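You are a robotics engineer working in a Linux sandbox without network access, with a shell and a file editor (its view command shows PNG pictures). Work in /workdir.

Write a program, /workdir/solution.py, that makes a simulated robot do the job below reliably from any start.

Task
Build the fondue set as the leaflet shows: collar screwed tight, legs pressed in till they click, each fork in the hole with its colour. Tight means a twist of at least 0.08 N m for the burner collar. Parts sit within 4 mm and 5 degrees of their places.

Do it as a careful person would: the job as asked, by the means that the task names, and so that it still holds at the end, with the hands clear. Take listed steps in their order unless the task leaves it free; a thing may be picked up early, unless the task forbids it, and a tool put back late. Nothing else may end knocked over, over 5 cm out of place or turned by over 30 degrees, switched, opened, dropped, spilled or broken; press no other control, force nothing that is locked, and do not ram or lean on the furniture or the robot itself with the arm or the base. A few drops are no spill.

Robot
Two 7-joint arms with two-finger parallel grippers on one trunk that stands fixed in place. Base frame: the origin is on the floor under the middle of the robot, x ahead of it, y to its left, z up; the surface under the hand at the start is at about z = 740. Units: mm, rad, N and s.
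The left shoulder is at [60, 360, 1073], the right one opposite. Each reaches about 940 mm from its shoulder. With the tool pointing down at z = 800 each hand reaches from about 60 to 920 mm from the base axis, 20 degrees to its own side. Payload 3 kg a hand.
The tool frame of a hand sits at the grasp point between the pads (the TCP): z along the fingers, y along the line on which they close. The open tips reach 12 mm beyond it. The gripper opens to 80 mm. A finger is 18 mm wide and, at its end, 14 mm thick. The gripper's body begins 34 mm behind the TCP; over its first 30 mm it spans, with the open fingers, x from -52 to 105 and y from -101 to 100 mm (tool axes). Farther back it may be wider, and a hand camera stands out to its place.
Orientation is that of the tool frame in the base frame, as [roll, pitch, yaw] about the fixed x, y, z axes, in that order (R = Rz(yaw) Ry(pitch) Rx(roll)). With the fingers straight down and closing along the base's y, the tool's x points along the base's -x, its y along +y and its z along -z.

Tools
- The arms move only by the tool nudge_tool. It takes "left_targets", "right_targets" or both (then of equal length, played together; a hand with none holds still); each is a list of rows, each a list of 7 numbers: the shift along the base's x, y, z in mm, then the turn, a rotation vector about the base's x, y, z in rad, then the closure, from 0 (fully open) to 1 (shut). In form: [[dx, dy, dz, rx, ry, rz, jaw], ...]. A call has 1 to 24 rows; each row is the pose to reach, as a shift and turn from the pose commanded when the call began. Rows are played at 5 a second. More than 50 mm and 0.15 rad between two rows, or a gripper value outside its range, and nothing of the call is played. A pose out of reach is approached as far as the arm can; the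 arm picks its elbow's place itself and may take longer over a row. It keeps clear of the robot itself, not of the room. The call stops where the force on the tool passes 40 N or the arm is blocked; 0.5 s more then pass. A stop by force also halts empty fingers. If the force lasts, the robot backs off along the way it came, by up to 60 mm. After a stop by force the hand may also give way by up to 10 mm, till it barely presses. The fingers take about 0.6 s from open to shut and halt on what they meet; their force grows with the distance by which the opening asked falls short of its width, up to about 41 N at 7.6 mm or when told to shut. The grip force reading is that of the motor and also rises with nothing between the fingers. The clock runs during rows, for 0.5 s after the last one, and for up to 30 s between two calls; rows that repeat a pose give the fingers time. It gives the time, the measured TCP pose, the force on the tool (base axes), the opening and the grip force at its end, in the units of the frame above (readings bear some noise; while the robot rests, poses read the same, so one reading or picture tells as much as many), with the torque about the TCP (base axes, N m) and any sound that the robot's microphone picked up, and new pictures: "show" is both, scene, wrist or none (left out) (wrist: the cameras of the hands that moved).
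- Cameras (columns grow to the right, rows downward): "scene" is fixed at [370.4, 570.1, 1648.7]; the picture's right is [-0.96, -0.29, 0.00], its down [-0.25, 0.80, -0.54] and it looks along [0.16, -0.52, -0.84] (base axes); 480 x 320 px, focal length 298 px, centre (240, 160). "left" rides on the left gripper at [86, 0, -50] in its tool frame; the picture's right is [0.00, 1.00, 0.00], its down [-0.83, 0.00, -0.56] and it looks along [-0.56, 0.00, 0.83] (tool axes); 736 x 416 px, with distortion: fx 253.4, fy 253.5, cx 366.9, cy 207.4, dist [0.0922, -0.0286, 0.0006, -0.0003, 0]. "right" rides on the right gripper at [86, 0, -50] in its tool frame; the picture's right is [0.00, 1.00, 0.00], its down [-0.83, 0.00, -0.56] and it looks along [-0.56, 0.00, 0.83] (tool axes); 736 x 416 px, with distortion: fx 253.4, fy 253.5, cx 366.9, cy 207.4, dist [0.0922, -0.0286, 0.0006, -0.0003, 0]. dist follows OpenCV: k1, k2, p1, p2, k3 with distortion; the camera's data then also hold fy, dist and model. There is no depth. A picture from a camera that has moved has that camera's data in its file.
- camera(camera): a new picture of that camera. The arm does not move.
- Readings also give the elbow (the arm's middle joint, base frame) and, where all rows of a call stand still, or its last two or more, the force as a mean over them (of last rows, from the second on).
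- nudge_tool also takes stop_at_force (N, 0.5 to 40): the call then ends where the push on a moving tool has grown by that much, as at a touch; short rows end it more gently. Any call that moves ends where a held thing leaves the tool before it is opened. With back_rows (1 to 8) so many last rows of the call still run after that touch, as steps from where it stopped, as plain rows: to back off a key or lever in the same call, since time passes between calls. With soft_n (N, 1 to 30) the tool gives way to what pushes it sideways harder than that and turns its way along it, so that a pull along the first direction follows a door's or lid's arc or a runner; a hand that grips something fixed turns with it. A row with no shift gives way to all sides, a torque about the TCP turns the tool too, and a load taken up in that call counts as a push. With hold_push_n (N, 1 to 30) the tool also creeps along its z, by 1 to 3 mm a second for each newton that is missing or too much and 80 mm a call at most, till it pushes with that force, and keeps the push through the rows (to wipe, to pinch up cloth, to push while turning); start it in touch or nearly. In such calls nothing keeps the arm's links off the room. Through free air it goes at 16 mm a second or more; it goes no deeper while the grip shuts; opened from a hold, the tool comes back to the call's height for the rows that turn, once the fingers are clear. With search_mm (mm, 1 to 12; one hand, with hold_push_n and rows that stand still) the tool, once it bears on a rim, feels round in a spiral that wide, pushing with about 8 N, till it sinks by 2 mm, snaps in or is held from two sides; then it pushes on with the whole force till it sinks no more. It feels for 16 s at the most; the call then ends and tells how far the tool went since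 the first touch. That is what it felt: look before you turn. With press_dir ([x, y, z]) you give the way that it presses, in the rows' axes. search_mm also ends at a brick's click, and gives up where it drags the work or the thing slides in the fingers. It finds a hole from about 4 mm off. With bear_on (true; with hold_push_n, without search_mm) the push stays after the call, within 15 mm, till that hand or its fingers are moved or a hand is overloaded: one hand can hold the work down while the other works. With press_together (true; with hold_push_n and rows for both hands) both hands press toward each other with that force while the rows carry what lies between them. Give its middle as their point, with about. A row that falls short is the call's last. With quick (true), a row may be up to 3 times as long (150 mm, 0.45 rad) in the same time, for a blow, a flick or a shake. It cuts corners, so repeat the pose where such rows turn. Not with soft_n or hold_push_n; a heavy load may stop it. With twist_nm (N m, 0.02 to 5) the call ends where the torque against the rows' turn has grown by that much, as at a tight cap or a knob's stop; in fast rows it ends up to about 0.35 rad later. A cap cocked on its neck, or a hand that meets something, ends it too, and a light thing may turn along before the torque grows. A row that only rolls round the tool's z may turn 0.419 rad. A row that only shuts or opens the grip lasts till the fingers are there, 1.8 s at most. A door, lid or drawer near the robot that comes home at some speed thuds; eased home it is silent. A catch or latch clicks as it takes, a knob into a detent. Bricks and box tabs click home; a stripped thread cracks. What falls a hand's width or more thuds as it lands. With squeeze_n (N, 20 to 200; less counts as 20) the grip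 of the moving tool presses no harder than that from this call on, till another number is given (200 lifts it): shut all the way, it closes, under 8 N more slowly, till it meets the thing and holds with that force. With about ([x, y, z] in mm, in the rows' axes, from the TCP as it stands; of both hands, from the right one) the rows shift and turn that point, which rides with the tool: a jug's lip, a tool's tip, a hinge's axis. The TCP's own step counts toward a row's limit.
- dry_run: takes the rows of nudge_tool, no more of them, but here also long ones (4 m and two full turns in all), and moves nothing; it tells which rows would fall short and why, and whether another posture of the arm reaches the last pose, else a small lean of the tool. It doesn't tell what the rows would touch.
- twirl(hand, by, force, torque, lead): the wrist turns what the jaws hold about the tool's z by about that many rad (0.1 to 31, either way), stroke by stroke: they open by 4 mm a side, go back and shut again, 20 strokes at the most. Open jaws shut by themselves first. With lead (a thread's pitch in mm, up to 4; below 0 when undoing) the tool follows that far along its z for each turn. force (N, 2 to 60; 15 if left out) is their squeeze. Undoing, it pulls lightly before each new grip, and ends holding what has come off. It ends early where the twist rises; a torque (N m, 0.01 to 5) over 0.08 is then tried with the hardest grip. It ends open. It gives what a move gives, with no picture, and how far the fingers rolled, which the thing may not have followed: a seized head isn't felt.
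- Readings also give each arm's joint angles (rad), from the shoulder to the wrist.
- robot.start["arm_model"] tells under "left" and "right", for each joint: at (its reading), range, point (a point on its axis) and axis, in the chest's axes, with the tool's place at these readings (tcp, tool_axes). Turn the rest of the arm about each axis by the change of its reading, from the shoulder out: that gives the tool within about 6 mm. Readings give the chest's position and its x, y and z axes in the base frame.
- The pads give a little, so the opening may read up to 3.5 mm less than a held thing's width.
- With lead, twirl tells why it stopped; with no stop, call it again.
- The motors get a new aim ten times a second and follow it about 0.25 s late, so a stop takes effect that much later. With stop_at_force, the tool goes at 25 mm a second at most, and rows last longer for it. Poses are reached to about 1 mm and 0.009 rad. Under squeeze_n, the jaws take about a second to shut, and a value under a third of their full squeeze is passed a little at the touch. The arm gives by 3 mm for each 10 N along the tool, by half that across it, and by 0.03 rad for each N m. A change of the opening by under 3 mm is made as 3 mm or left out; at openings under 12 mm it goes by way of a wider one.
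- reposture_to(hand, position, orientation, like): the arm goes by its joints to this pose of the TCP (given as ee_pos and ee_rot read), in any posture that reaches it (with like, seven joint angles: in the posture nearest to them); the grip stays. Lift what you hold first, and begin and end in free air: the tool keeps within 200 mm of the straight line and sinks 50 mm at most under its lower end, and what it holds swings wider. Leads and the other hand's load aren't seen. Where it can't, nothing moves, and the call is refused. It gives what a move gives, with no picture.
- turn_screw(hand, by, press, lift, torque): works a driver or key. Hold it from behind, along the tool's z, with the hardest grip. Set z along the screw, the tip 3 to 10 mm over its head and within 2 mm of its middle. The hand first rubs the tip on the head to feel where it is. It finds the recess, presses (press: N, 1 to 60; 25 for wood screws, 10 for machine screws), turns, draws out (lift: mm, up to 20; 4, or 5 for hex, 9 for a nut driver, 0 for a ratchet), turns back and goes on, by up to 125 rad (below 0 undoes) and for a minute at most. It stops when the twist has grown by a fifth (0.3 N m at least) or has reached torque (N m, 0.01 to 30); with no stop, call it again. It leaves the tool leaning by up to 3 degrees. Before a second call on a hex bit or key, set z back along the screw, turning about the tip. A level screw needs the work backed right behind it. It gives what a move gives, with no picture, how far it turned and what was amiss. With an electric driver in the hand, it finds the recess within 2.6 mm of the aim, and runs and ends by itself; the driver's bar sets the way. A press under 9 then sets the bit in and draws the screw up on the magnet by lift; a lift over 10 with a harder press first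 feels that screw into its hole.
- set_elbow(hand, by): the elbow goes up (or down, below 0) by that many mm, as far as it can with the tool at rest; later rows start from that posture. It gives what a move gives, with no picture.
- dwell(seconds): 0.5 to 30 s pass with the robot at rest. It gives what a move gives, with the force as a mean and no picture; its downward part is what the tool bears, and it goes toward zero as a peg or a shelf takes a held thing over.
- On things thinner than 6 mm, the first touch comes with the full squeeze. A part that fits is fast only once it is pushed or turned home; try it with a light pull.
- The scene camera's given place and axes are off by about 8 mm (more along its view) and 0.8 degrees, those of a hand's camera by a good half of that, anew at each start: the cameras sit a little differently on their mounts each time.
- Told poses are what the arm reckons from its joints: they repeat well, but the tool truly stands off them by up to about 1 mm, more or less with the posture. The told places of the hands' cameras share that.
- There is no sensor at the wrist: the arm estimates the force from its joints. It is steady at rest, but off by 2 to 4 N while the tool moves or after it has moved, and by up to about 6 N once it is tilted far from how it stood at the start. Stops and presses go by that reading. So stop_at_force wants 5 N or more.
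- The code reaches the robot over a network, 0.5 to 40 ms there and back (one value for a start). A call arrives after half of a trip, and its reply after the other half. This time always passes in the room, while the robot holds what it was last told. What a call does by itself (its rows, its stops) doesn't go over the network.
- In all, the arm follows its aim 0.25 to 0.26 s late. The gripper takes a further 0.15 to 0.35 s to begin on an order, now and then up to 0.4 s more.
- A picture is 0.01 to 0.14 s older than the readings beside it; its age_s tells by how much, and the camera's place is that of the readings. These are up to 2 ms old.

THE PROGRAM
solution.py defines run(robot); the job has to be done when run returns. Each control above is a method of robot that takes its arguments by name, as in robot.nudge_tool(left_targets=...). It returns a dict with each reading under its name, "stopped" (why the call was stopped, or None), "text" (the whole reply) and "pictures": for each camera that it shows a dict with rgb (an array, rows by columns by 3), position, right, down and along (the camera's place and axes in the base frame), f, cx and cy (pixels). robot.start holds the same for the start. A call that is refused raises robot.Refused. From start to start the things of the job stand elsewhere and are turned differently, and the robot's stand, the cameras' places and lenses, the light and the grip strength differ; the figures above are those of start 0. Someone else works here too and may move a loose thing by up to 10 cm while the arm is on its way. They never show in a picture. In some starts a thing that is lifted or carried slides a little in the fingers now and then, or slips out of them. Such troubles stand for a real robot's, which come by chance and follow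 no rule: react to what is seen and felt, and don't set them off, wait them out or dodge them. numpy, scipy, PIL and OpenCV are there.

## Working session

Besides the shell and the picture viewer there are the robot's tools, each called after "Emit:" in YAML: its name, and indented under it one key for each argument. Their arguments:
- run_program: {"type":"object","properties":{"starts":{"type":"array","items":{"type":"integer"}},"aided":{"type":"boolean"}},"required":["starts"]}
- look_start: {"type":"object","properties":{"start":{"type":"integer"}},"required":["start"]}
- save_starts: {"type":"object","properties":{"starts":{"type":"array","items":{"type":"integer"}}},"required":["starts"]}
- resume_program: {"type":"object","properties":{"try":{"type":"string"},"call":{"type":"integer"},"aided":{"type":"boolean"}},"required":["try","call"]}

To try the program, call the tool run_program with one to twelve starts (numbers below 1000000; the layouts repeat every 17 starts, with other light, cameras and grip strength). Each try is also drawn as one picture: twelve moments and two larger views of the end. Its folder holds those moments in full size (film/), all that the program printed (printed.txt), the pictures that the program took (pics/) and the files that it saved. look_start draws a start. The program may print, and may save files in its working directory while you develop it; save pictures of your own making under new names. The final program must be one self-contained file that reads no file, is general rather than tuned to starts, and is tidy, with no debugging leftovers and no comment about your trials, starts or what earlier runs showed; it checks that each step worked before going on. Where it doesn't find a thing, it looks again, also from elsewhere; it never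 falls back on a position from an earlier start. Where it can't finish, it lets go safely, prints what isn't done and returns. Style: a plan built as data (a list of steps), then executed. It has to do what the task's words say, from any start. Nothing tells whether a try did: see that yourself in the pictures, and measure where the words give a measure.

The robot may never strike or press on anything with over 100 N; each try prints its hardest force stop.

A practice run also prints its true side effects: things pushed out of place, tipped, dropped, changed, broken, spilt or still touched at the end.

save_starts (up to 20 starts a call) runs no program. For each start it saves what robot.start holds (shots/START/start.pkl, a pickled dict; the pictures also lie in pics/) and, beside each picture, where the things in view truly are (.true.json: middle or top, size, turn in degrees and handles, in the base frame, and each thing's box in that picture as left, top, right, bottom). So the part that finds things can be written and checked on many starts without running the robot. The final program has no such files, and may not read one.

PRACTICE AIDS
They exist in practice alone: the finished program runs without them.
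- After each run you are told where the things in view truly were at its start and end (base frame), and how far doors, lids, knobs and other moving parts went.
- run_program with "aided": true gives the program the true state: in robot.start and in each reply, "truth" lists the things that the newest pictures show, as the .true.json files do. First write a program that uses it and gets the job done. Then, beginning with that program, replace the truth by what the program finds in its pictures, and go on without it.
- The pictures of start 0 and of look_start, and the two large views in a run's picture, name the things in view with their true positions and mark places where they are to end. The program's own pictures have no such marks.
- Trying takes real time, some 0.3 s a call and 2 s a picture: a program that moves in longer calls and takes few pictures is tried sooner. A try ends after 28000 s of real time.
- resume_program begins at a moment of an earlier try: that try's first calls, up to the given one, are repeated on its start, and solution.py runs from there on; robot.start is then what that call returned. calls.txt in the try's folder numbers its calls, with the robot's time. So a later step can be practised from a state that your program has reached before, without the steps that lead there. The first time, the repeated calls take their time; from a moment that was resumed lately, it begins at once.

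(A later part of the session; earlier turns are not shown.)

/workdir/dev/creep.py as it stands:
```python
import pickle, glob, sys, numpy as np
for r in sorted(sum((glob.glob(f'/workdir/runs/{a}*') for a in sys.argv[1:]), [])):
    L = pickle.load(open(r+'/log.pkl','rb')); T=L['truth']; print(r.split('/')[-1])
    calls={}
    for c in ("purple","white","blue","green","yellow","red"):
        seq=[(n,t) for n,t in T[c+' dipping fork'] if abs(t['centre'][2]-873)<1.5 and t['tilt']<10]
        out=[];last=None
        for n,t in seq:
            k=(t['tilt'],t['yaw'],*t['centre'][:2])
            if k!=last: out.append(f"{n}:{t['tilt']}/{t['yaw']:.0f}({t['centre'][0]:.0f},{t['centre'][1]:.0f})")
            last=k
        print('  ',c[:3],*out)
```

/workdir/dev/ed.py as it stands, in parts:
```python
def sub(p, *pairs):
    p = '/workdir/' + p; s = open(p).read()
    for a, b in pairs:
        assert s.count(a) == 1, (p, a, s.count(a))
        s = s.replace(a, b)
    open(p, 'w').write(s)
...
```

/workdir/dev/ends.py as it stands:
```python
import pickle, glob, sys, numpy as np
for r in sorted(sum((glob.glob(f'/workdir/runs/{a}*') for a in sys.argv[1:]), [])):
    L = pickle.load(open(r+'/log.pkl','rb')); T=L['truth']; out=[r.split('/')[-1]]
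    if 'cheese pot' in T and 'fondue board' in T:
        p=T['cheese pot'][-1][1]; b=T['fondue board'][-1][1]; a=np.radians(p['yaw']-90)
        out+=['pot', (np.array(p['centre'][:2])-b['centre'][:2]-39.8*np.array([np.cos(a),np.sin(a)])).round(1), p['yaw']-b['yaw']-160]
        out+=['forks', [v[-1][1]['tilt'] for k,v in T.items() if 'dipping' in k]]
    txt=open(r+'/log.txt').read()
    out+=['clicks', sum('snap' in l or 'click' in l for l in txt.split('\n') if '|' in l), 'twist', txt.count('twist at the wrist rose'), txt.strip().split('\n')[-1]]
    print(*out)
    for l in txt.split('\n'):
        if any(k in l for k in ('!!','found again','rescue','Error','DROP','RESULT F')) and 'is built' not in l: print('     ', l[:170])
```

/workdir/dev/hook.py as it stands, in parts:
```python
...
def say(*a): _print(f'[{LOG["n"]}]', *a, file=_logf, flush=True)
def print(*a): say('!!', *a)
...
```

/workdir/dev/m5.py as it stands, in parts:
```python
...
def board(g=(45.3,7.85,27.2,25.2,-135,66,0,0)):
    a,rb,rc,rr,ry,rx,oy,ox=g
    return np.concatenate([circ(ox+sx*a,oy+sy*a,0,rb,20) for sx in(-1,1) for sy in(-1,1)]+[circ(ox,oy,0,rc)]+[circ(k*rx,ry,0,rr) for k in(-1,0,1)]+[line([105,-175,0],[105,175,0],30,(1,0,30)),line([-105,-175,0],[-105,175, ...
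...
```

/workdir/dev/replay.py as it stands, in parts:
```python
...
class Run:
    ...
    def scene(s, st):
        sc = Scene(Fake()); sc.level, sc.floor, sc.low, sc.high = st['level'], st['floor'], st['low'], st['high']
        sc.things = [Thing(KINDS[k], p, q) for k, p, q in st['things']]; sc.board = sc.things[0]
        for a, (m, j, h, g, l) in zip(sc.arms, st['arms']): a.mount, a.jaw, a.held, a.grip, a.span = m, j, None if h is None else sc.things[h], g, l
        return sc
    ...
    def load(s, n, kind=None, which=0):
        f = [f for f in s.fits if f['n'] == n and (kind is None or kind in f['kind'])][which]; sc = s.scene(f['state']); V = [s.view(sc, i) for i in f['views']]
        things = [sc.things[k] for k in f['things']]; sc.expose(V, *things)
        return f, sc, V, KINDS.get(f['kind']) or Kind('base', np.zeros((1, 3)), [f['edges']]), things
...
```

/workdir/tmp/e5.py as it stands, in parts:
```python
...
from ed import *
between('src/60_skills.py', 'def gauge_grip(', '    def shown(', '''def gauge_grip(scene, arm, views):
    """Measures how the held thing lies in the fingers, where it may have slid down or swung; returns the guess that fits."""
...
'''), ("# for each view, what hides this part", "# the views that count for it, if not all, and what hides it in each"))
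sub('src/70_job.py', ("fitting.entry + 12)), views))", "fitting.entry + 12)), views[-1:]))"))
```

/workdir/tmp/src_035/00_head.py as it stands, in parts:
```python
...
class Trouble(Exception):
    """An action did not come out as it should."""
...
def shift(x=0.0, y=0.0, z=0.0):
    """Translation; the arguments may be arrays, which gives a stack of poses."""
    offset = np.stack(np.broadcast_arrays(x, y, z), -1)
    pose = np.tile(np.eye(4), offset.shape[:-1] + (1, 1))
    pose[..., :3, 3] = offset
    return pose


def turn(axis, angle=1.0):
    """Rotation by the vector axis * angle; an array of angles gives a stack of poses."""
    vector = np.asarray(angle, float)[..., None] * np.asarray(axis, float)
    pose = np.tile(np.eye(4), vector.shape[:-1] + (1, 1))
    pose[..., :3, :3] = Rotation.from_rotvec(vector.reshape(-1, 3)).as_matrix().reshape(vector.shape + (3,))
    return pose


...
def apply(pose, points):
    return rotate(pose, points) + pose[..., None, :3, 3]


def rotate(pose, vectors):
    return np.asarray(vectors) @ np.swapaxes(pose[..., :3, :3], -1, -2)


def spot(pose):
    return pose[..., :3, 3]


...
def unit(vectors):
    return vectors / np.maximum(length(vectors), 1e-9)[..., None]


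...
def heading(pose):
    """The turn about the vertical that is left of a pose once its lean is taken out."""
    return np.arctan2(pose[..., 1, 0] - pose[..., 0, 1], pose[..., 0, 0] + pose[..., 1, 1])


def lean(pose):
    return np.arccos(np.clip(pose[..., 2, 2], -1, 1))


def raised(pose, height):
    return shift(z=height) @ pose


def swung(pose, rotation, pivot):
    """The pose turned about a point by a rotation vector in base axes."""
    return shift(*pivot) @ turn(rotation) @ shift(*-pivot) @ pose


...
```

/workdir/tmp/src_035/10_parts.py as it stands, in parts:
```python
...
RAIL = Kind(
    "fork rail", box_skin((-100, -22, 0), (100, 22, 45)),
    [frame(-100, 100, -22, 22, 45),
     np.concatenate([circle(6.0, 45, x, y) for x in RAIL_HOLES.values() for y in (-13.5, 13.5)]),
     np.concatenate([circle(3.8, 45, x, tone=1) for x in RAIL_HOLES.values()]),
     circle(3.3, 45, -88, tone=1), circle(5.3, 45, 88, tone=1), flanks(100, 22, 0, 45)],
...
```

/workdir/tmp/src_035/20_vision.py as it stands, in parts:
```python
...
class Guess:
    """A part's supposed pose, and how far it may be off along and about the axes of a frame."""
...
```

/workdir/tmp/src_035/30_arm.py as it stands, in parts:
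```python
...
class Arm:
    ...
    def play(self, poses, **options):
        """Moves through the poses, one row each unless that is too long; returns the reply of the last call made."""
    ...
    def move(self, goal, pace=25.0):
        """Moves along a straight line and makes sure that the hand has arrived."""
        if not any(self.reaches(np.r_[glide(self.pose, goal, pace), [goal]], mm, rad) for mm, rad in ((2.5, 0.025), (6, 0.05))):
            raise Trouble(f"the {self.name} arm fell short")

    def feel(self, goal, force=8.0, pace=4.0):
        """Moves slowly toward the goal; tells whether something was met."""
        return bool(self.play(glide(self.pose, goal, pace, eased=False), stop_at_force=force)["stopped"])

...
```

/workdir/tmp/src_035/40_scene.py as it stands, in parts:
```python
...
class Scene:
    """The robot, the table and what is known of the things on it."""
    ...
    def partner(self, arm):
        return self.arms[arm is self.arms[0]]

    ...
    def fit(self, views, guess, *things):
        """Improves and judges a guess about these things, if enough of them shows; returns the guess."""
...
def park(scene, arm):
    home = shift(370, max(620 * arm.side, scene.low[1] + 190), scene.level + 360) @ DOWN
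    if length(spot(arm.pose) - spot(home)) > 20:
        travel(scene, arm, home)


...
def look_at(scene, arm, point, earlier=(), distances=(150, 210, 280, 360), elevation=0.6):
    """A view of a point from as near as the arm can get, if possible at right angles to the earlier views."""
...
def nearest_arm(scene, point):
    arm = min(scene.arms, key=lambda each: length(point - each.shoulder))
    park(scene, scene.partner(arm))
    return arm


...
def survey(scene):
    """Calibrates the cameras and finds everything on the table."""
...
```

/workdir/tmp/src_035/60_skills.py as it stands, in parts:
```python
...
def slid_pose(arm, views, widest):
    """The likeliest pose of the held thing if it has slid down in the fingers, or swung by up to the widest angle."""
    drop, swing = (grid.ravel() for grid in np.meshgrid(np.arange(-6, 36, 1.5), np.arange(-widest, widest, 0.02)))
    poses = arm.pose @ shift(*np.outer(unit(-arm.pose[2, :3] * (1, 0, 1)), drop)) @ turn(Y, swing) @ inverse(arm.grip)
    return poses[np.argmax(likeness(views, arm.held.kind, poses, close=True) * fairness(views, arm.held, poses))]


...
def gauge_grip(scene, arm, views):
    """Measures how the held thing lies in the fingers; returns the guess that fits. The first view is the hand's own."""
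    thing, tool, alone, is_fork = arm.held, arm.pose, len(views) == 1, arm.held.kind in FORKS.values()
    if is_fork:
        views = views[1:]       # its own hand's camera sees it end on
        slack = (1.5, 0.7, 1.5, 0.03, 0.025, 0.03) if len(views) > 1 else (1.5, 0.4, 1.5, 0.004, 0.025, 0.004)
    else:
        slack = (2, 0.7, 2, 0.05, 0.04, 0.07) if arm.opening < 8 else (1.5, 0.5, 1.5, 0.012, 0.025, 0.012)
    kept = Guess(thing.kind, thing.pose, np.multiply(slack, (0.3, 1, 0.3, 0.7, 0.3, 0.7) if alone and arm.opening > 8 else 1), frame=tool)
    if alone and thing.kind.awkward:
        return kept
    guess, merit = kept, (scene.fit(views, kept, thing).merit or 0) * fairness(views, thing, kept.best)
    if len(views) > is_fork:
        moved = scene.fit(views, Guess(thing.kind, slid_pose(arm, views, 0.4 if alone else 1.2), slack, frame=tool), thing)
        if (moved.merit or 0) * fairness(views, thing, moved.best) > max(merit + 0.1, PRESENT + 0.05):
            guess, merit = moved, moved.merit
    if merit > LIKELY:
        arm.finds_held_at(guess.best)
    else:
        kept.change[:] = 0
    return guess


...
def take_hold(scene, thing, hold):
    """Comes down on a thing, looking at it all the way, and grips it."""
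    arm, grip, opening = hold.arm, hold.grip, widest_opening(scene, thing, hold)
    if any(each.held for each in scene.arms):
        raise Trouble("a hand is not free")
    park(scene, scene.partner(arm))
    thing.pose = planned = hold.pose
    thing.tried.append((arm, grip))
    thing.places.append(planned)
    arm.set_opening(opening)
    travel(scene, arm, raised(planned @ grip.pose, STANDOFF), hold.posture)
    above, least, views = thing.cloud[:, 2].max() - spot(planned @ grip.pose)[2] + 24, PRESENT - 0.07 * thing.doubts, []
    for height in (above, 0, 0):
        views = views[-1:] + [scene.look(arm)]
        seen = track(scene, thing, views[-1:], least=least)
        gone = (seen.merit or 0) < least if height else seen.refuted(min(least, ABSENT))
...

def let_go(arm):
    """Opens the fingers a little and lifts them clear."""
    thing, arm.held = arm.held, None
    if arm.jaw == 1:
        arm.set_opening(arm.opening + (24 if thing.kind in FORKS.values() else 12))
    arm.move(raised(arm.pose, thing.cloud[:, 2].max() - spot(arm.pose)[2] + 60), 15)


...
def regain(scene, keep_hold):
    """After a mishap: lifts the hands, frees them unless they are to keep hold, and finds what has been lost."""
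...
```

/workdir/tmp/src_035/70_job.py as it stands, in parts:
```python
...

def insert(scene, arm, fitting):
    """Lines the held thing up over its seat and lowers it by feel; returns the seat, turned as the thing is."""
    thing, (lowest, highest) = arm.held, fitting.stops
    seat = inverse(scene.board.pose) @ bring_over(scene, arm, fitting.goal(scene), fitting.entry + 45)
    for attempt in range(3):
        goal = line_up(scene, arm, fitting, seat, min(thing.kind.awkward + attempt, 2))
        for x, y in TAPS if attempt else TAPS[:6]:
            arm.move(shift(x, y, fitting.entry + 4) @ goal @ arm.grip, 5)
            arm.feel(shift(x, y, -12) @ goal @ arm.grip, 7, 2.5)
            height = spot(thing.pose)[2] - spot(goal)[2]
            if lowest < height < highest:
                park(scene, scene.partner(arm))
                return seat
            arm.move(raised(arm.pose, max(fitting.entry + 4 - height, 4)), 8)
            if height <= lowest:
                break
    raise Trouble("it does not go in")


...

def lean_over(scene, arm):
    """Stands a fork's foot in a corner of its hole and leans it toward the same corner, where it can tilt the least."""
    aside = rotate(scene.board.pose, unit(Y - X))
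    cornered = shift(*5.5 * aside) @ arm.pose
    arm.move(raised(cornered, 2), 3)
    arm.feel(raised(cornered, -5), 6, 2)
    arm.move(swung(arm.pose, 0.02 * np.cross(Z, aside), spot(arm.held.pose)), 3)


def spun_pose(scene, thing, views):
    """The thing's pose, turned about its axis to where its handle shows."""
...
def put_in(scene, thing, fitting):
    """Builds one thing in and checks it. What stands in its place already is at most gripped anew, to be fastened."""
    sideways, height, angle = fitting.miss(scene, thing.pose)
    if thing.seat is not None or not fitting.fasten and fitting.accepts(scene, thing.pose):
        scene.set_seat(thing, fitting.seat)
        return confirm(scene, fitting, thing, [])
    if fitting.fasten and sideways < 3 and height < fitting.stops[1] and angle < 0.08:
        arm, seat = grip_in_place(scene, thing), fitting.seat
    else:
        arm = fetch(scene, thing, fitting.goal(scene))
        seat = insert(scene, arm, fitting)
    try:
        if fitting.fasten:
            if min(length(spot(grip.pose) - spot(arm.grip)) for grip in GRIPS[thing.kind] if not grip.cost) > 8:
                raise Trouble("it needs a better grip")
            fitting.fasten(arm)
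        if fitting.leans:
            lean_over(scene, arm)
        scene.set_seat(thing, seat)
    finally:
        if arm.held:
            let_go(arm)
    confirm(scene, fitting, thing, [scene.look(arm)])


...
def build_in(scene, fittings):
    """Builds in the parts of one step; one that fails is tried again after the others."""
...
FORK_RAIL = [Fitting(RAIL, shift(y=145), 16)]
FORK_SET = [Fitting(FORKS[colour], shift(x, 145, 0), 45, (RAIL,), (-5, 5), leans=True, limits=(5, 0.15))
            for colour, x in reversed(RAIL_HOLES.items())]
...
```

```bash
cd /workdir/dev && cat > t60.py <<'E'
from replay import *
R = Run('035_start93')
for n in (109, 112, 114, 139, 238):
    f, sc, V, kind, th = R.load(n, 'burner bowl', 0)
    for slack in ((1.5, .5, 1.5, .012, .025, .012), (1.5, .5, 1.5, .012, .025, .05), (1.5, .5, 1.5, .012, .05, .08)):
        f2 = [g for g in R.fits if g['n'] == n and g['kind'] == 'burner bowl'][1]
        g = sc.fit(V, Guess(kind, f2['pose'], slack, frame=f['frame']), *th); b = g.best
        print(n, len(V), slack[3:], '%.2f' % g.merit, 'yaw %.1f lean %.1f' % (np.degrees(heading(b)), np.degrees(lean(b))), spot(b).round(1))
E
python3 t60.py
```

```text
109 1 (0.012, 0.025, 0.012) 0.73 yaw -4.1 lean 0.1 [ 525.  -418.7  775.1]
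109 1 (0.012, 0.025, 0.05) 0.74 yaw -4.0 lean 0.2 [ 524.9 -418.7  775.2]
109 1 (0.012, 0.05, 0.08) 0.74 yaw -4.0 lean 0.2 [ 524.9 -418.7  775.2]
112 1 (0.012, 0.025, 0.012) 0.52 yaw -0.2 lean 5.1 [ 664.1 -149.5  809.7]
112 1 (0.012, 0.025, 0.05) 0.67 yaw 4.2 lean 1.9 [ 663.9 -149.5  810.1]
112 1 (0.012, 0.05, 0.08) 0.67 yaw 4.3 lean 1.7 [ 663.7 -149.7  810.2]
114 1 (0.012, 0.025, 0.012) 0.51 yaw -0.3 lean 0.9 [ 664.  -149.2  772.6]
114 1 (0.012, 0.025, 0.05) 0.60 yaw 2.8 lean 0.9 [ 664.  -149.2  772.6]
114 1 (0.012, 0.05, 0.08) 0.62 yaw 4.4 lean 0.9 [ 663.9 -149.3  772.7]
139 2 (0.012, 0.025, 0.012) 0.41 yaw -0.3 lean 8.1 [ 660.9 -151.9  769.3]
139 2 (0.012, 0.025, 0.05) 0.30 yaw 1.0 lean 12.4 [ 657.8 -154.2  771.7]
139 2 (0.012, 0.05, 0.08) 0.43 yaw -2.2 lean 7.9 [ 661.  -151.7  769.3]
238 1 (0.012, 0.025, 0.012) 0.43 yaw -0.0 lean 7.8 [ 660.8 -150.7  811.1]
238 1 (0.012, 0.025, 0.05) 0.44 yaw 2.4 lean 7.7 [ 660.9 -150.7  811.1]
238 1 (0.012, 0.05, 0.08) 0.43 yaw -3.3 lean 7.7 [ 660.9 -150.5  811. ]
```

```bash
cd /workdir && python3 - <<'E'
import sys; sys.path.insert(0,'dev')
from ed import sub
sub('src/60_skills.py',
('''        moved = scene.fit(views, Guess(thing.kind, slid_pose(arm, views, 0.4 if alone else 1.2), slack, frame=tool), thing)
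''','''        looser = slack if is_fork else (*slack[:5], 0.07)
        moved = scene.fit(views, Guess(thing.kind, slid_pose(arm, views, 0.4 if alone else 1.2), looser, frame=tool), thing)
'''),
('''def let_go(arm):
    """Opens the fingers a little and lifts them clear."""
''','''def let_go(scene, arm):
    """Opens the fingers a little and, with the other hand out of the way, lifts them clear."""
'''),
('''else 12))
    arm.move(''','''else 12))
    park(scene, scene.partner(arm))
    arm.move('''),
('''    let_go(arm)
''','''    let_go(scene, arm)
'''))
sub('src/70_job.py',
('''def insert(scene, arm, fitting):''','''CORNER, FORK_LEAN, CORNER_DIR = 3.1, 0.035, [unit(X + Y)]


def way_down(scene, arm, fitting):
    """Short steps from over a seat to under it. A fork is led aside into a corner of its hole, where it leans the least."""
    heights = np.arange(fitting.entry + 1.5, -13, -2.5)
    aside = fitting.leans * (CORNER + FORK_LEAN * (spot(arm.grip)[2] - fitting.entry)) * rotate(scene.board.pose, CORNER_DIR[0])
    return shift(*(np.outer(heights, Z) + np.outer(np.interp(heights, (8, 24), (1, 0)), aside)).T)


def insert(scene, arm, fitting):'''),
('''            arm.feel(shift(x, y, -12) @ goal @ arm.grip, 7, 2.5)
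''','''            arm.play(way_down(scene, arm, fitting) @ shift(x, y) @ goal @ arm.grip, stop_at_force=7)
'''),
('''                park(scene, scene.partner(arm))
                return seat
''','''                return seat
'''),
('''                break
    raise Trouble("it does not go in")''','''                break
    regain(scene, keep_hold=False)
    raise Trouble("it does not go in")'''),
('''def lean_over(scene, arm):
    """Stands a fork's foot in a corner of its hole and leans it toward the same corner, where it can tilt the least."""
    aside = rotate(scene.board.pose, unit(Y - X))
    cornered = shift(*5.5 * aside) @ arm.pose
    arm.move(raised(cornered, 2), 3)
    arm.feel(raised(cornered, -5), 6, 2)
    arm.move(swung(arm.pose, 0.02 * np.cross(Z, aside), spot(arm.held.pose)), 3)


''',''),
('''            fitting.fasten(arm)
        if fitting.leans:
            lean_over(scene, arm)
''','''            park(scene, scene.partner(arm))
            fitting.fasten(arm)
'''),
('''            let_go(arm)
''','''            let_go(scene, arm)
'''),
('(RAIL,), (-5, 5), leans','(RAIL,), (-11, 18), leans'))
E
cat > dev/x_corner.py <<'E'
VARS = [(45, .035), (135, .035), (45, .027), (-45, .035)]
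def dev_run(robot):
    global FORK_LEAN
    k = int(abs(robot.start['left_ee_pos'][0] + robot.start['right_ee_pos'][1]) * 10) % 4
    d, FORK_LEAN = VARS[k]; CORNER_DIR[0] = rotate(turn(Z, np.radians(d)), X); say('!! VAR', VARS[k])
    sc = Scene(robot); survey(sc)
    build_in(sc, FORK_RAIL)
    build_in(sc, FORK_SET)
    p = apply(sc.board.pose, [(0, 145, 120)])[0]
    arm = nearest_arm(sc, p); look_at(sc, arm, p, (), (300, 360))
E
grep -n "^def shift" -A8 src/00_head.py; dev/build.sh dev/hook.py dev/x_corner.py
```

```text
34:def shift(x=0.0, y=0.0, z=0.0):
35-    """Translation; the arguments may be arrays, which gives a stack of poses."""
36-    offset = np.stack(np.broadcast_arrays(x, y, z), -1)
37-    pose = np.tile(np.eye(4), offset.shape[:-1] + (1, 1))
38-    pose[..., :3, 3] = offset
39-    return pose
40-
41-
42-def turn(axis, angle=1.0):
2234 solution.py
```

Emit:
save_starts:
  starts: [101,102,103,104,105,106,107,108,109,110,111,112,113,114,115,116]

```text
shots/101: start.pkl, pics/000_scene.true.json, pics/000_right.true.json, pics/000_left.true.json
shots/102: start.pkl, pics/000_scene.true.json, pics/000_right.true.json, pics/000_left.true.json
shots/103: start.pkl, pics/000_scene.true.json, pics/000_right.true.json, pics/000_left.true.json
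shots/104: start.pkl, pics/000_scene.true.json, pics/000_right.true.json, pics/000_left.true.json
shots/105: start.pkl, pics/000_scene.true.json, pics/000_right.true.json, pics/000_left.true.json
shots/106: start.pkl, pics/000_scene.true.json, pics/000_right.true.json, pics/000_left.true.json
shots/107: start.pkl, pics/000_scene.true.json, pics/000_right.true.json, pics/000_left.true.json
shots/108: start.pkl, pics/000_scene.true.json, pics/000_right.true.json, pics/000_left.true.json
shots/109: start.pkl, pics/000_scene.true.json, pics/000_right.true.json, pics/000_left.true.json
shots/110: start.pkl, pics/000_scene.true.json, pics/000_right.true.json, pics/000_left.true.json
shots/111: start.pkl, pics/000_scene.true.json, pics/000_right.true.json, pics/000_left.true.json
shots/112: start.pkl, pics/000_scene.true.json, pics/000_right.true.json, pics/000_left.true.json
shots/113: start.pkl, pics/000_scene.true.json, pics/000_right.true.json, pics/000_left.true.json
shots/114: start.pkl, pics/000_scene.true.json, pics/000_right.true.json, pics/000_left.true.json
shots/115: start.pkl, pics/000_scene.true.json, pics/000_right.true.json, pics/000_left.true.json
shots/116: start.pkl, pics/000_scene.true.json, pics/000_right.true.json, pics/000_left.true.json
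```

```bash
cd /workdir && python3 - <<'E'
import pickle
for n in range(101,117):
    s=pickle.load(open(f'shots/{n}/start.pkl','rb')); print(n, n%17, int(abs(s['left_ee_pos'][0]+s['right_ee_pos'][1])*10)%4, end=' | ')
E
```

```text
101 16 1 | 102 0 1 | 103 1 1 | 104 2 3 | 105 3 0 | 106 4 1 | 107 5 3 | 108 6 2 | 109 7 1 | 110 8 2 | 111 9 0 | 112 10 2 | 113 11 3 | 114 12 3 | 115 13 3 | 116 14 1 | 
```

Emit:
run_program:
  starts: [105,111,102,103,108,110,104,107]
  aided: true

```text
start 105: the program ran to its end; ended at 1074 s after 463 calls; force stops 0; side effects: none; picture: runs/037_start105/film.png
truly, at the start (base frame, mm): fondue board middle [663.0, -200.0, 761.0], turned -90.0 degrees; burner bowl middle [531.0, -456.0, 753.0], turned -78.0 degrees; fuel cup middle [487.0, -364.0, 756.0], turned -55.0 degrees; snuffer middle [748.0, -416.0, 753.0], turned -142.0 degrees; pot ring middle [541.0, -661.0, 748.0], turned 57.0 degrees; cheese pot middle [793.0, -640.0, 778.0], turned 86.0 degrees; fork rail middle [873.0, 186.0, 762.0], turned -47.0 degrees; red dipping fork middle [643.0, 142.0, 760.0], turned -86.0 degrees; yellow dipping fork middle [635.0, 244.0, 760.0], turned -86.0 degrees; green dipping fork middle [649.0, 74.0, 760.0], turned -86.0 degrees; blue dipping fork middle [638.0, 210.0, 760.0], turned -86.0 degrees; white dipping fork middle [646.0, 108.0, 760.0], turned -86.0 degrees; purple dipping fork middle [640.0, 176.0, 760.0], turned -86.0 degrees; pickle bowl middle [802.0, 37.0, 761.0], turned 82.0 degrees; pickle bowl middle [827.0, -101.0, 761.0], turned 13.0 degrees; pickle bowl middle [862.0, -233.0, 761.0], turned 179.0 degrees
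truly, at the end (base frame, mm): fondue board middle [663.0, -200.0, 761.0], turned -90.0 degrees; burner bowl middle [531.0, -456.0, 753.0], turned -78.0 degrees; fuel cup middle [487.0, -364.0, 756.0], turned -55.0 degrees; snuffer middle [748.0, -416.0, 753.0], turned -142.0 degrees; pot ring middle [541.0, -661.0, 748.0], turned 57.0 degrees; cheese pot middle [793.0, -640.0, 778.0], turned 86.0 degrees; fork rail middle [664.0, -55.0, 788.0], turned -90.0 degrees; red dipping fork middle [604.0, -51.0, 873.0], turned 111.0 degrees; yellow dipping fork middle [631.0, -50.0, 873.0], turned 110.0 degrees; green dipping fork middle [658.0, -50.0, 873.0], turned 112.0 degrees; blue dipping fork middle [684.0, -49.0, 873.0], turned 111.0 degrees; white dipping fork middle [707.0, -50.0, 873.0], turned 113.0 degrees; purple dipping fork middle [733.0, -50.0, 873.0], turned 113.0 degrees; pickle bowl middle [802.0, 37.0, 761.0], turned 82.0 degrees; pickle bowl middle [827.0, -101.0, 761.0], turned 13.0 degrees; pickle bowl middle [862.0, -233.0, 761.0], turned 179.0 degrees

start 111: the program ran to its end; ended at 1156 s after 513 calls; force stops 0; side effects: none; picture: runs/037_start111/film.png
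truly, at the start (base frame, mm): fondue board middle [544.0, 10.0, 761.0], turned -90.0 degrees; burner bowl middle [407.0, -261.0, 753.0], turned -85.0 degrees; fuel cup middle [371.0, -86.0, 756.0], turned 135.0 degrees; snuffer middle [339.0, 105.0, 753.0], turned 112.0 degrees; pot ring middle [436.0, -418.0, 748.0], turned -10.0 degrees; cheese pot middle [613.0, -317.0, 778.0], turned -2.0 degrees; fork rail middle [665.0, 364.0, 762.0], turned 10.0 degrees; red dipping fork middle [472.0, 335.0, 760.0], turned -84.0 degrees; yellow dipping fork middle [460.0, 436.0, 760.0], turned -84.0 degrees; green dipping fork middle [480.0, 267.0, 760.0], turned -84.0 degrees; blue dipping fork middle [464.0, 402.0, 760.0], turned -84.0 degrees; white dipping fork middle [476.0, 301.0, 760.0], turned -84.0 degrees; purple dipping fork middle [468.0, 369.0, 760.0], turned -84.0 degrees; pickle bowl middle [740.0, -8.0, 761.0], turned 6.0 degrees; pickle bowl middle [740.0, -103.0, 761.0], turned 3.0 degrees; pickle bowl middle [759.0, 185.0, 761.0], turned 43.0 degrees
truly, at the end (base frame, mm): fondue board middle [544.0, 10.0, 761.0], turned -90.0 degrees; burner bowl middle [407.0, -261.0, 753.0], turned -85.0 degrees; fuel cup middle [371.0, -86.0, 756.0], turned 135.0 degrees; snuffer middle [339.0, 105.0, 753.0], turned 112.0 degrees; pot ring middle [436.0, -418.0, 748.0], turned -10.0 degrees; cheese pot middle [613.0, -317.0, 778.0], turned -2.0 degrees; fork rail middle [545.0, 156.0, 788.0], turned -90.0 degrees; red dipping fork middle [485.0, 158.0, 873.0], turned 69.0 degrees; yellow dipping fork middle [513.0, 161.0, 873.0], turned 112.0 degrees; green dipping fork middle [536.0, 159.0, 873.0], turned 111.0 degrees; blue dipping fork middle [563.0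, 159.0, 873.0], turned 113.0 degrees; white dipping fork middle [591.0, 163.0, 873.0], turned 113.0 degrees; purple dipping fork middle [616.0, 161.0, 873.0], turned 113.0 degrees; pickle bowl middle [740.0, -8.0, 761.0], turned 6.0 degrees; pickle bowl middle [740.0, -103.0, 761.0], turned 3.0 degrees; pickle bowl middle [759.0, 185.0, 761.0], turned 43.0 degrees

start 102: the program ran to its end; ended at 936 s after 423 calls; force stops 0; side effects: none; picture: runs/037_start102/film.png
truly, at the start (base frame, mm): fondue board middle [667.0, -30.0, 761.0], turned -89.0 degrees; snuffer middle [471.0, -9.0, 753.0], turned -75.0 degrees; pot ring middle [518.0, -458.0, 748.0], turned -22.0 degrees; cheese pot middle [766.0, -388.0, 778.0], turned 90.0 degrees; fork rail middle [745.0, 340.0, 762.0], turned -177.0 degrees; red dipping fork middle [531.0, 318.0, 760.0], turned -95.0 degrees; yellow dipping fork middle [540.0, 420.0, 760.0], turned -95.0 degrees; green dipping fork middle [526.0, 250.0, 760.0], turned -95.0 degrees; blue dipping fork middle [537.0, 386.0, 760.0], turned -95.0 degrees; white dipping fork middle [528.0, 284.0, 760.0], turned -95.0 degrees; purple dipping fork middle [534.0, 352.0, 760.0], turned -95.0 degrees; pickle bowl middle [826.0, 214.0, 761.0], turned -136.0 degrees; pickle bowl middle [846.0, 87.0, 761.0], turned 131.0 degrees; pickle bowl middle [839.0, -168.0, 761.0], turned -43.0 degrees; burner collar middle [474.0, -108.0, 752.0], turned 62.0 degrees; stand leg middle [474.0, 161.0, 800.0], turned -86.0 degrees
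truly, at the end (base frame, mm): fondue board middle [667.0, -30.0, 761.0], turned -89.0 degrees; burner bowl middle [495.0, -261.0, 753.0], turned -99.0 degrees; fuel cup middle [461.0, -187.0, 756.0], turned -175.0 degrees; snuffer middle [471.0, -9.0, 753.0], turned -75.0 degrees; pot ring middle [518.0, -458.0, 748.0], turned -22.0 degrees; cheese pot middle [766.0, -388.0, 778.0], turned 90.0 degrees; fork rail middle [663.0, 115.0, 788.0], turned -89.0 degrees; red dipping fork middle [595.0, 117.0, 873.0], turned 109.0 degrees; yellow dipping fork middle [621.0, 118.0, 873.0], turned 110.0 degrees; green dipping fork middle [645.0, 120.0, 873.0], turned 109.0 degrees; blue dipping fork middle [671.0, 121.0, 873.0], turned 114.0 degrees; white dipping fork middle [696.0, 122.0, 873.0], turned 114.0 degrees; purple dipping fork middle [722.0, 122.0, 873.0], turned 114.0 degrees; pickle bowl middle [826.0, 214.0, 761.0], turned -136.0 degrees; pickle bowl middle [846.0, 87.0, 761.0], turned 131.0 degrees; pickle bowl middle [839.0, -168.0, 761.0], turned -43.0 degrees

start 103: the program ran to its end; ended at 1086 s after 475 calls; force stops 0; side effects: none; picture: runs/037_start103/film.png
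truly, at the start (base frame, mm): fondue board middle [560.0, 10.0, 761.0], turned -90.0 degrees; burner bowl middle [411.0, -242.0, 753.0], turned -80.0 degrees; fuel cup middle [361.0, -126.0, 756.0], turned -82.0 degrees; snuffer middle [373.0, 27.0, 753.0], turned -90.0 degrees; pot ring middle [412.0, -409.0, 748.0], turned -53.0 degrees; cheese pot middle [668.0, -433.0, 778.0], turned -36.0 degrees; fork rail middle [821.0, 232.0, 762.0], turned 84.0 degrees; red dipping fork middle [576.0, 340.0, 760.0], turned -98.0 degrees; yellow dipping fork middle [590.0, 441.0, 760.0], turned -98.0 degrees; green dipping fork middle [567.0, 273.0, 760.0], turned -98.0 degrees; blue dipping fork middle [585.0, 408.0, 760.0], turned -98.0 degrees; white dipping fork middle [572.0, 306.0, 760.0], turned -98.0 degrees; purple dipping fork middle [581.0, 374.0, 760.0], turned -98.0 degrees; pickle bowl middle [748.0, 79.0, 761.0], turned -125.0 degrees; pickle bowl middle [705.0, -245.0, 761.0], turned -5.0 degrees; pickle bowl middle [738.0, -23.0, 761.0], turned -87.0 degrees
truly, at the end (base frame, mm): fondue board middle [560.0, 10.0, 761.0], turned -90.0 degrees; burner bowl middle [411.0, -242.0, 753.0], turned -80.0 degrees; fuel cup middle [361.0, -126.0, 756.0], turned -82.0 degrees; snuffer middle [373.0, 27.0, 753.0], turned -90.0 degrees; pot ring middle [412.0, -409.0, 748.0], turned -53.0 degrees; cheese pot middle [668.0, -433.0, 778.0], turned -36.0 degrees; fork rail middle [560.0, 155.0, 788.0], turned -90.0 degrees; red dipping fork middle [491.0, 159.0, 873.0], turned 113.0 degrees; yellow dipping fork middle [518.0, 158.0, 874.0], turned 112.0 degrees; green dipping fork middle [543.0, 159.0, 873.0], turned 112.0 degrees; blue dipping fork middle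 [567.0, 160.0, 873.0], turned 112.0 degrees; white dipping fork middle [592.0, 161.0, 873.0], turned 112.0 degrees; purple dipping fork middle [618.0, 161.0, 873.0], turned 112.0 degrees; pickle bowl middle [748.0, 79.0, 761.0], turned -125.0 degrees; pickle bowl middle [705.0, -245.0, 761.0], turned -5.0 degrees; pickle bowl middle [738.0, -23.0, 761.0], turned -87.0 degrees

start 108: the program did not end by itself; ended at 275 s after 91 calls; force stops 0; side effects: none; picture: runs/037_start108/film.png
truly, at the start (base frame, mm): fondue board middle [663.0, -64.0, 761.0], turned -87.0 degrees; burner bowl middle [574.0, -306.0, 753.0], turned -76.0 degrees; fuel cup middle [469.0, -331.0, 756.0], turned -115.0 degrees; snuffer middle [472.0, -62.0, 753.0], turned 93.0 degrees; pot ring middle [500.0, -497.0, 748.0], turned 41.0 degrees; cheese pot middle [810.0, -462.0, 778.0], turned -148.0 degrees; fork rail middle [855.0, 255.0, 762.0], turned -78.0 degrees; red dipping fork middle [598.0, 222.0, 760.0], turned -86.0 degrees; yellow dipping fork middle [591.0, 324.0, 760.0], turned -86.0 degrees; green dipping fork middle [603.0, 154.0, 760.0], turned -86.0 degrees; blue dipping fork middle [594.0, 290.0, 760.0], turned -86.0 degrees; white dipping fork middle [601.0, 188.0, 760.0], turned -86.0 degrees; purple dipping fork middle [596.0, 256.0, 760.0], turned -86.0 degrees; pickle bowl middle [858.0, -6.0, 761.0], turned -55.0 degrees; pickle bowl middle [842.0, 123.0, 761.0], turned -64.0 degrees; pickle bowl middle [831.0, -246.0, 761.0], turned -75.0 degrees
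truly, at the end (base frame, mm): fondue board middle [663.0, -64.0, 761.0], turned -87.0 degrees; burner bowl middle [574.0, -306.0, 753.0], turned -76.0 degrees; fuel cup middle [469.0, -331.0, 756.0], turned -115.0 degrees; snuffer middle [472.0, -62.0, 753.0], turned 93.0 degrees; pot ring middle [500.0, -497.0, 748.0], turned 41.0 degrees; cheese pot middle [810.0, -462.0, 778.0], turned -148.0 degrees; fork rail middle [857.0, 255.0, 762.0], turned -77.0 degrees; red dipping fork middle [598.0, 222.0, 760.0], turned -86.0 degrees; yellow dipping fork middle [591.0, 324.0, 760.0], turned -86.0 degrees; green dipping fork middle [603.0, 154.0, 760.0], turned -86.0 degrees; blue dipping fork middle [594.0, 290.0, 760.0], turned -86.0 degrees; white dipping fork middle [601.0, 188.0, 760.0], turned -86.0 degrees; purple dipping fork middle [596.0, 256.0, 760.0], turned -86.0 degrees; pickle bowl middle [858.0, -6.0, 761.0], turned -55.0 degrees; pickle bowl middle [842.0, 123.0, 761.0], turned -64.0 degrees; pickle bowl middle [831.0, -246.0, 761.0], turned -75.0 degrees

start 110: the program ran to its end; ended at 1174 s after 524 calls; force stops 0; side effects: none; picture: runs/037_start110/film.png
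truly, at the start (base frame, mm): fondue board middle [663.0, -150.0, 761.0], turned -90.0 degrees; burner bowl middle [497.0, -416.0, 753.0], turned -95.0 degrees; fuel cup middle [605.0, -376.0, 756.0], turned -128.0 degrees; snuffer middle [486.0, -107.0, 753.0], turned -163.0 degrees; pot ring middle [526.0, -627.0, 748.0], turned 63.0 degrees; cheese pot middle [805.0, -536.0, 778.0], turned -29.0 degrees; fork rail middle [852.0, 158.0, 762.0], turned -37.0 degrees; red dipping fork middle [537.0, 208.0, 760.0], turned -86.0 degrees; yellow dipping fork middle [529.0, 309.0, 760.0], turned -86.0 degrees; green dipping fork middle [541.0, 140.0, 760.0], turned -86.0 degrees; blue dipping fork middle [532.0, 275.0, 760.0], turned -86.0 degrees; white dipping fork middle [539.0, 174.0, 760.0], turned -86.0 degrees; purple dipping fork middle [534.0, 242.0, 760.0], turned -86.0 degrees; pickle bowl middle [863.0, -60.0, 761.0], turned -2.0 degrees; pickle bowl middle [829.0, -149.0, 761.0], turned -85.0 degrees; pickle bowl middle [834.0, -295.0, 761.0], turned -149.0 degrees
truly, at the end (base frame, mm): fondue board middle [663.0, -150.0, 761.0], turned -90.0 degrees; burner bowl middle [497.0, -416.0, 753.0], turned -95.0 degrees; fuel cup middle [605.0, -376.0, 756.0], turned -128.0 degrees; snuffer middle [486.0, -107.0, 753.0], turned -163.0 degrees; pot ring middle [526.0, -627.0, 748.0], turned 63.0 degrees; cheese pot middle [805.0, -536.0, 778.0], turned -29.0 degrees; fork rail middle [664.0, -5.0, 788.0], turned -90.0 degrees; red dipping fork middle [605.0, -2.0, 873.0], turned 112.0 degrees; yellow dipping fork middle [630.0, -2.0, 873.0], turned 111.0 degrees; green dipping fork middle [658.0, 0.0, 873.0], turned 112.0 degrees; blue dipping fork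 middle [684.0, 0.0, 873.0], turned 68.0 degrees; white dipping fork middle [709.0, 1.0, 873.0], turned 112.0 degrees; purple dipping fork middle [736.0, 0.0, 873.0], turned 112.0 degrees; pickle bowl middle [863.0, -60.0, 761.0], turned -2.0 degrees; pickle bowl middle [829.0, -149.0, 761.0], turned -85.0 degrees; pickle bowl middle [834.0, -295.0, 761.0], turned -149.0 degrees

start 104: the program ran to its end; ended at 1127 s after 468 calls; force stops 0; side effects: none; picture: runs/037_start104/film.png
truly, at the start (base frame, mm): fondue board middle [661.0, 8.0, 761.0], turned -90.0 degrees; burner bowl middle [548.0, -281.0, 753.0], turned -157.0 degrees; fuel cup middle [499.0, -167.0, 756.0], turned -59.0 degrees; snuffer middle [495.0, 20.0, 753.0], turned -3.0 degrees; pot ring middle [593.0, -466.0, 748.0], turned -11.0 degrees; cheese pot middle [836.0, -392.0, 778.0], turned -13.0 degrees; fork rail middle [929.0, 359.0, 762.0], turned 62.0 degrees; red dipping fork middle [640.0, 364.0, 760.0], turned -106.0 degrees; yellow dipping fork middle [669.0, 462.0, 760.0], turned -106.0 degrees; green dipping fork middle [621.0, 298.0, 760.0], turned -106.0 degrees; blue dipping fork middle [659.0, 429.0, 760.0], turned -106.0 degrees; white dipping fork middle [631.0, 331.0, 760.0], turned -106.0 degrees; purple dipping fork middle [650.0, 396.0, 760.0], turned -106.0 degrees; pickle bowl middle [834.0, 131.0, 761.0], turned -152.0 degrees; pickle bowl middle [833.0, 21.0, 761.0], turned -35.0 degrees; pickle bowl middle [842.0, -182.0, 761.0], turned -7.0 degrees
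truly, at the end (base frame, mm): fondue board middle [661.0, 8.0, 761.0], turned -90.0 degrees; burner bowl middle [548.0, -281.0, 753.0], turned -157.0 degrees; fuel cup middle [499.0, -167.0, 756.0], turned -59.0 degrees; snuffer middle [495.0, 20.0, 753.0], turned -3.0 degrees; pot ring middle [593.0, -466.0, 748.0], turned -11.0 degrees; cheese pot middle [836.0, -392.0, 778.0], turned -13.0 degrees; fork rail middle [662.0, 153.0, 788.0], turned -90.0 degrees; red dipping fork middle [603.0, 149.0, 873.0], turned 22.0 degrees; yellow dipping fork middle [628.0, 148.0, 873.0], turned 112.0 degrees; green dipping fork middle [654.0, 149.0, 873.0], turned 112.0 degrees; blue dipping fork middle [681.0, 148.0, 873.0], turned 112.0 degrees; white dipping fork middle [709.0, 146.0, 873.0], turned 113.0 degrees; purple dipping fork middle [734.0, 147.0, 873.0], turned 112.0 degrees; pickle bowl middle [834.0, 131.0, 761.0], turned -152.0 degrees; pickle bowl middle [833.0, 21.0, 761.0], turned -35.0 degrees; burner collar middle [494.0, -70.0, 752.0], turned -84.0 degrees

start 107: the program ran to its end; ended at 909 s after 418 calls; force stops 0; side effects: none; picture: runs/037_start107/film.png
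truly, at the start (base frame, mm): fondue board middle [651.0, 9.0, 761.0], turned -92.0 degrees; burner bowl middle [648.0, -239.0, 753.0], turned -107.0 degrees; fuel cup middle [462.0, -169.0, 756.0], turned -83.0 degrees; snuffer middle [433.0, 100.0, 753.0], turned 148.0 degrees; pot ring middle [593.0, -445.0, 748.0], turned -108.0 degrees; cheese pot middle [865.0, -365.0, 778.0], turned -110.0 degrees; fork rail middle [835.0, 236.0, 762.0], turned 91.0 degrees; red dipping fork middle [612.0, 358.0, 760.0], turned -87.0 degrees; yellow dipping fork middle [607.0, 460.0, 760.0], turned -87.0 degrees; green dipping fork middle [616.0, 290.0, 760.0], turned -87.0 degrees; blue dipping fork middle [609.0, 426.0, 760.0], turned -87.0 degrees; white dipping fork middle [614.0, 324.0, 760.0], turned -87.0 degrees; purple dipping fork middle [610.0, 392.0, 760.0], turned -87.0 degrees; pickle bowl middle [827.0, 364.0, 761.0], turned 103.0 degrees; pickle bowl middle [830.0, 120.0, 761.0], turned 107.0 degrees; pickle bowl middle [838.0, -44.0, 761.0], turned -147.0 degrees
truly, at the end (base frame, mm): fondue board middle [651.0, 9.0, 761.0], turned -92.0 degrees; burner bowl middle [648.0, -239.0, 753.0], turned -107.0 degrees; fuel cup middle [462.0, -169.0, 756.0], turned -83.0 degrees; snuffer middle [433.0, 100.0, 753.0], turned 148.0 degrees; pot ring middle [593.0, -445.0, 748.0], turned -108.0 degrees; cheese pot middle [865.0, -365.0, 778.0], turned -110.0 degrees; fork rail middle [656.0, 154.0, 788.0], turned -92.0 degrees; red dipping fork middle [595.0, 153.0, 873.0], turned 110.0 degrees; yellow dipping fork middle [622.0, 151.0, 873.0], turned 109.0 degrees; green dipping fork middle [647.0, 151.0, 873.0], turned 108.0 degrees; blue dipping fork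 middle [674.0, 148.0, 873.0], turned 108.0 degrees; white dipping fork middle [700.0, 148.0, 873.0], turned 111.0 degrees; purple dipping fork middle [728.0, 145.0, 873.0], turned 110.0 degrees; pickle bowl middle [827.0, 364.0, 761.0], turned 103.0 degrees; pickle bowl middle [830.0, 120.0, 761.0], turned 107.0 degrees; pickle bowl middle [838.0, -44.0, 761.0], turned -147.0 degrees
```

```bash
cd /workdir; tail -8 runs/037_start108/log.txt | cut -c1-200; cat runs/037_start108/printed.txt | tail -20 | cut -c1-300; tail -3 runs/037_start108/calls.txt; ls runs/037_start108; python3 dev/ends.py 037; python3 dev/creep.py 037_start105 037_start111 037_start102 037_start103 037_start110 037_start104 | cut -c1-200
```

```text
[76]     fit purple fork x1 -1.00 d [0. 0. 0.] [0. 0. 0.]
[78]     fit fork rail x1 0.69 d [-0.   -0.14  0.19] [ 0.  -0.   0.1]
[78]     fit fork rail x2 0.75 d [ 0.    0.06 -0.05] [-0.   0.  -0.1]
[80]     fit fork rail x1 -1.00 d [0. 0. 0.] [0. 0. 0.]
[80]     fit fork rail x2 0.69 d [-0.   -0.04  0.18] [ 0.  -0.   0.1]
[81]   picked: op 43.9 F [-1.2  1.3  2.7] M [-0.04 -0.06  0.13]
[82]    l {} [854.5 254.6 813.1] F [1.3 1.3 0.1] op 15.1 | stopped in row 6 (left hand): the held thing left the tool; the commanded pose is now the measured one
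[83] !! Mishap with the fork rail: it slipped out of the fingers.
89 272.5 s nudge_tool
90 275.1 s nudge_tool
91 275.1 s camera
calls.txt
film
film.png
log.pkl
log.txt
pics
printed.txt
solution.py
037_start102 pot [  59.2 -358. ] 19.0 forks [2, 2, 4, 4, 4, 4] clicks 0 twist 0 [423] END t=936 real=1590
      [0] !! VAR (135, 0.035)
037_start103 pot [ 131.4 -410.8] -106.0 forks [2, 2, 2, 4, 6, 5] clicks 0 twist 0 [475] END t=1086 real=2037
      [0] !! VAR (135, 0.035)
      [72] !! Mishap with the fork rail: it slipped out of the fingers.
      [85]   found again fork rail [817.4 224.9 762.3] lean 0 board [257. 216.  -3.] (0.5, [817.0, 225.0, 762.0], 0)
      [281] !! Mishap with the blue fork: it slipped out of the fingers.
      [294]   found again blue fork [511.3 533.6 746.1] lean 90 board [-51. 525. -19.] (0.8, [512.0, 534.0, 746.0], 90)
037_start104 pot [ 184.  -361.2] -83.0 forks [4, 3, 3, 4, 6, 5] clicks 0 twist 0 [468] END t=1127 real=2037
      [0] !! VAR (-45, 0.035)
      [82] !! Mishap with the fork rail: it is not where it was.
      [98]   found again fork rail [883.6 415.4 763.1] lean 0 board [221. 408.  -3.] (1.3, [884.0, 416.0, 762.0], 0)
      [402] !! Mishap with the red fork: it slipped out of the fingers.
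      [416]   found again red fork [634.5 332.1 750.9] lean 90 board [-28. 324. -15.] (0.5, [635.0, 332.0, 751.0], 90)
037_start105 pot [  90.3 -437.2] 16.0 forks [3, 4, 5, 6, 3, 3] clicks 0 twist 0 [463] END t=1074 real=1765
      [0] !! VAR (45, 0.035)
037_start107 pot [ 251.4 -387.6] -178.0 forks [2, 3, 2, 4, 4, 6] clicks 0 twist 0 [418] END t=909 real=1612
      [0] !! VAR (-45, 0.035)
037_start108 pot [ 168.1 -431.8] -221.0 forks [90, 90, 90, 90, 90, 90] clicks 0 twist 0 [83] !! Mishap with the fork rail: it slipped out of the fingers.
      [0] !! VAR (45, 0.027)
      [83] !! Mishap with the fork rail: it slipped out of the fingers.
037_start110 pot [ 161.3 -351.2] -99.0 forks [4, 3, 5, 5, 5, 5] clicks 0 twist 0 [524] END t=1174 real=1868
      [0] !! VAR (45, 0.027)
      [287] !! Mishap with the blue fork: it slipped out of the fingers.
      [301]   found again blue fork [747.3 207.3 746.8] lean 90 board [ 84. 357. -20.] (1.0, [747.0, 207.0, 746.0], 90)
037_start111 pot [  70.4 -287.2] -72.0 forks [3, 6, 3, 3, 7, 4] clicks 0 twist 0 [513] END t=1156 real=1926
      [0] !! VAR (45, 0.035)
      [434] !! Mishap with the red fork: it slipped out of the fingers.
      [456]   found again red fork [471.7 335.9 760.4] lean 89 board [-72. 326.  -6.] (0.5, [472.0, 336.0, 760.0], 90)
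037_start102
   pur 139:2/113(726,120) 201:2/113(725,120) 260:2/113(725,121) 261:3/114(725,121) 365:3/114(724,121) 366:4/114(723,122) 406:4/114(722,122)
   whi 201:2/114(699,119) 260:2/114(699,120) 261:3/114(699,121) 365:3/114(698,121) 366:4/114(697,121) 406:4/114(696,122)
   blu 261:2/114(674,119) 310:2/114(673,120) 365:3/114(672,120) 366:4/114(671,121) 367:4/114(671,120) 405:4/114(671,121)
   gre 310:2/109(647,118) 365:3/109(646,118) 366:4/109(645,120)
   yel 366:2/110(621,118) 367:2/110(621,117) 406:2/110(621,118)
   red 406:2/109(595,117)
037_start103
   pur 164:2/113(622,157) 234:2/113(622,158) 328:3/113(621,159) 368:5/112(619,160) 437:5/112(619,161) 456:5/112(618,161)
   whi 234:2/114(596,157) 235:2/114(596,158) 328:3/114(596,159) 329:3/114(595,160) 368:5/113(593,160) 412:5/113(593,161) 413:5/113(592,161) 456:6/112(592,161)
   blu 328:1/113(571,158) 329:2/113(570,158) 368:4/112(567,159) 412:4/112(567,160)
   gre 368:2/113(544,158) 369:2/112(543,159) 412:2/112(543,158) 413:2/112(543,159)
   yel 413:2/112(518,158)
   red 456:2/113(491,158) 457:2/113(491,159)
037_start104
   pur 169:2/113(731,149) 170:4/113(733,149) 227:4/112(734,148) 329:5/112(734,147)
   whi 227:3/115(705,149) 228:5/114(708,148) 329:6/114(709,147) 370:6/113(709,146)
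   blu 288:2/113(679,150) 289:3/113(681,149) 329:4/113(681,149) 370:4/113(681,148) 451:4/112(681,148)
   gre 329:2/112(654,150) 330:2/112(653,149) 451:2/112(654,149) 452:3/112(654,149)
   yel 370:3/112(628,149) 452:3/112(628,148)
   red 452:3/22(602,149) 453:4/22(603,149)
037_start105
   pur 160:2/113(732,-52) 233:2/113(732,-51) 282:3/113(732,-50) 336:3/113(733,-50)
   whi 233:2/114(706,-51) 234:2/114(707,-51) 281:2/114(706,-51) 282:3/113(707,-50)
   blu 282:3/110(680,-51) 283:5/110(684,-50) 438:5/111(684,-50) 439:6/111(684,-49)
   gre 336:3/111(654,-51) 337:5/111(658,-51) 423:5/112(658,-51) 439:5/112(658,-50)
   yel 387:2/110(628,-52) 388:4/110(631,-51) 439:4/110(631,-50)
   red 439:2/111(602,-51) 440:3/111(604,-51)
037_start110
   pur 148:2/113(732,-3) 149:3/113(734,-2) 329:4/113(734,-1) 389:4/113(735,-1) 443:5/113(735,-1) 444:5/113(736,0) 499:5/112(736,0)
   whi 229:2/113(705,-2) 230:3/113(707,-2) 329:4/113(707,0) 389:4/113(708,0) 444:5/113(709,1) 483:5/112(709,1)
   blu 329:2/68(679,-2) 330:4/68(682,-2) 389:4/68(683,-2) 444:5/68(684,-1) 499:5/68(684,0)
   gre 389:2/112(655,-2) 390:4/112(657,-2) 444:5/112(658,-1) 499:5/112(658,0)
   yel 444:2/111(628,-2) 445:3/111(630,-2)
   red 499:2/111(602,-2) 500:4/112(605,-2)
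037_start111
   pur 148:2/113(613,158) 149:3/113(615,159) 207:4/113(615,160) 471:4/113(616,160) 492:4/113(616,161)
   whi 208:7/113(591,163)
   blu 275:2/113(562,158) 276:3/112(562,159) 398:3/112(563,159) 399:3/113(563,159)
   gre 337:2/111(535,159) 338:3/111(536,159)
   yel 400:6/112(513,161)
   red 492:2/69(483,159) 493:3/69(485,158)
```

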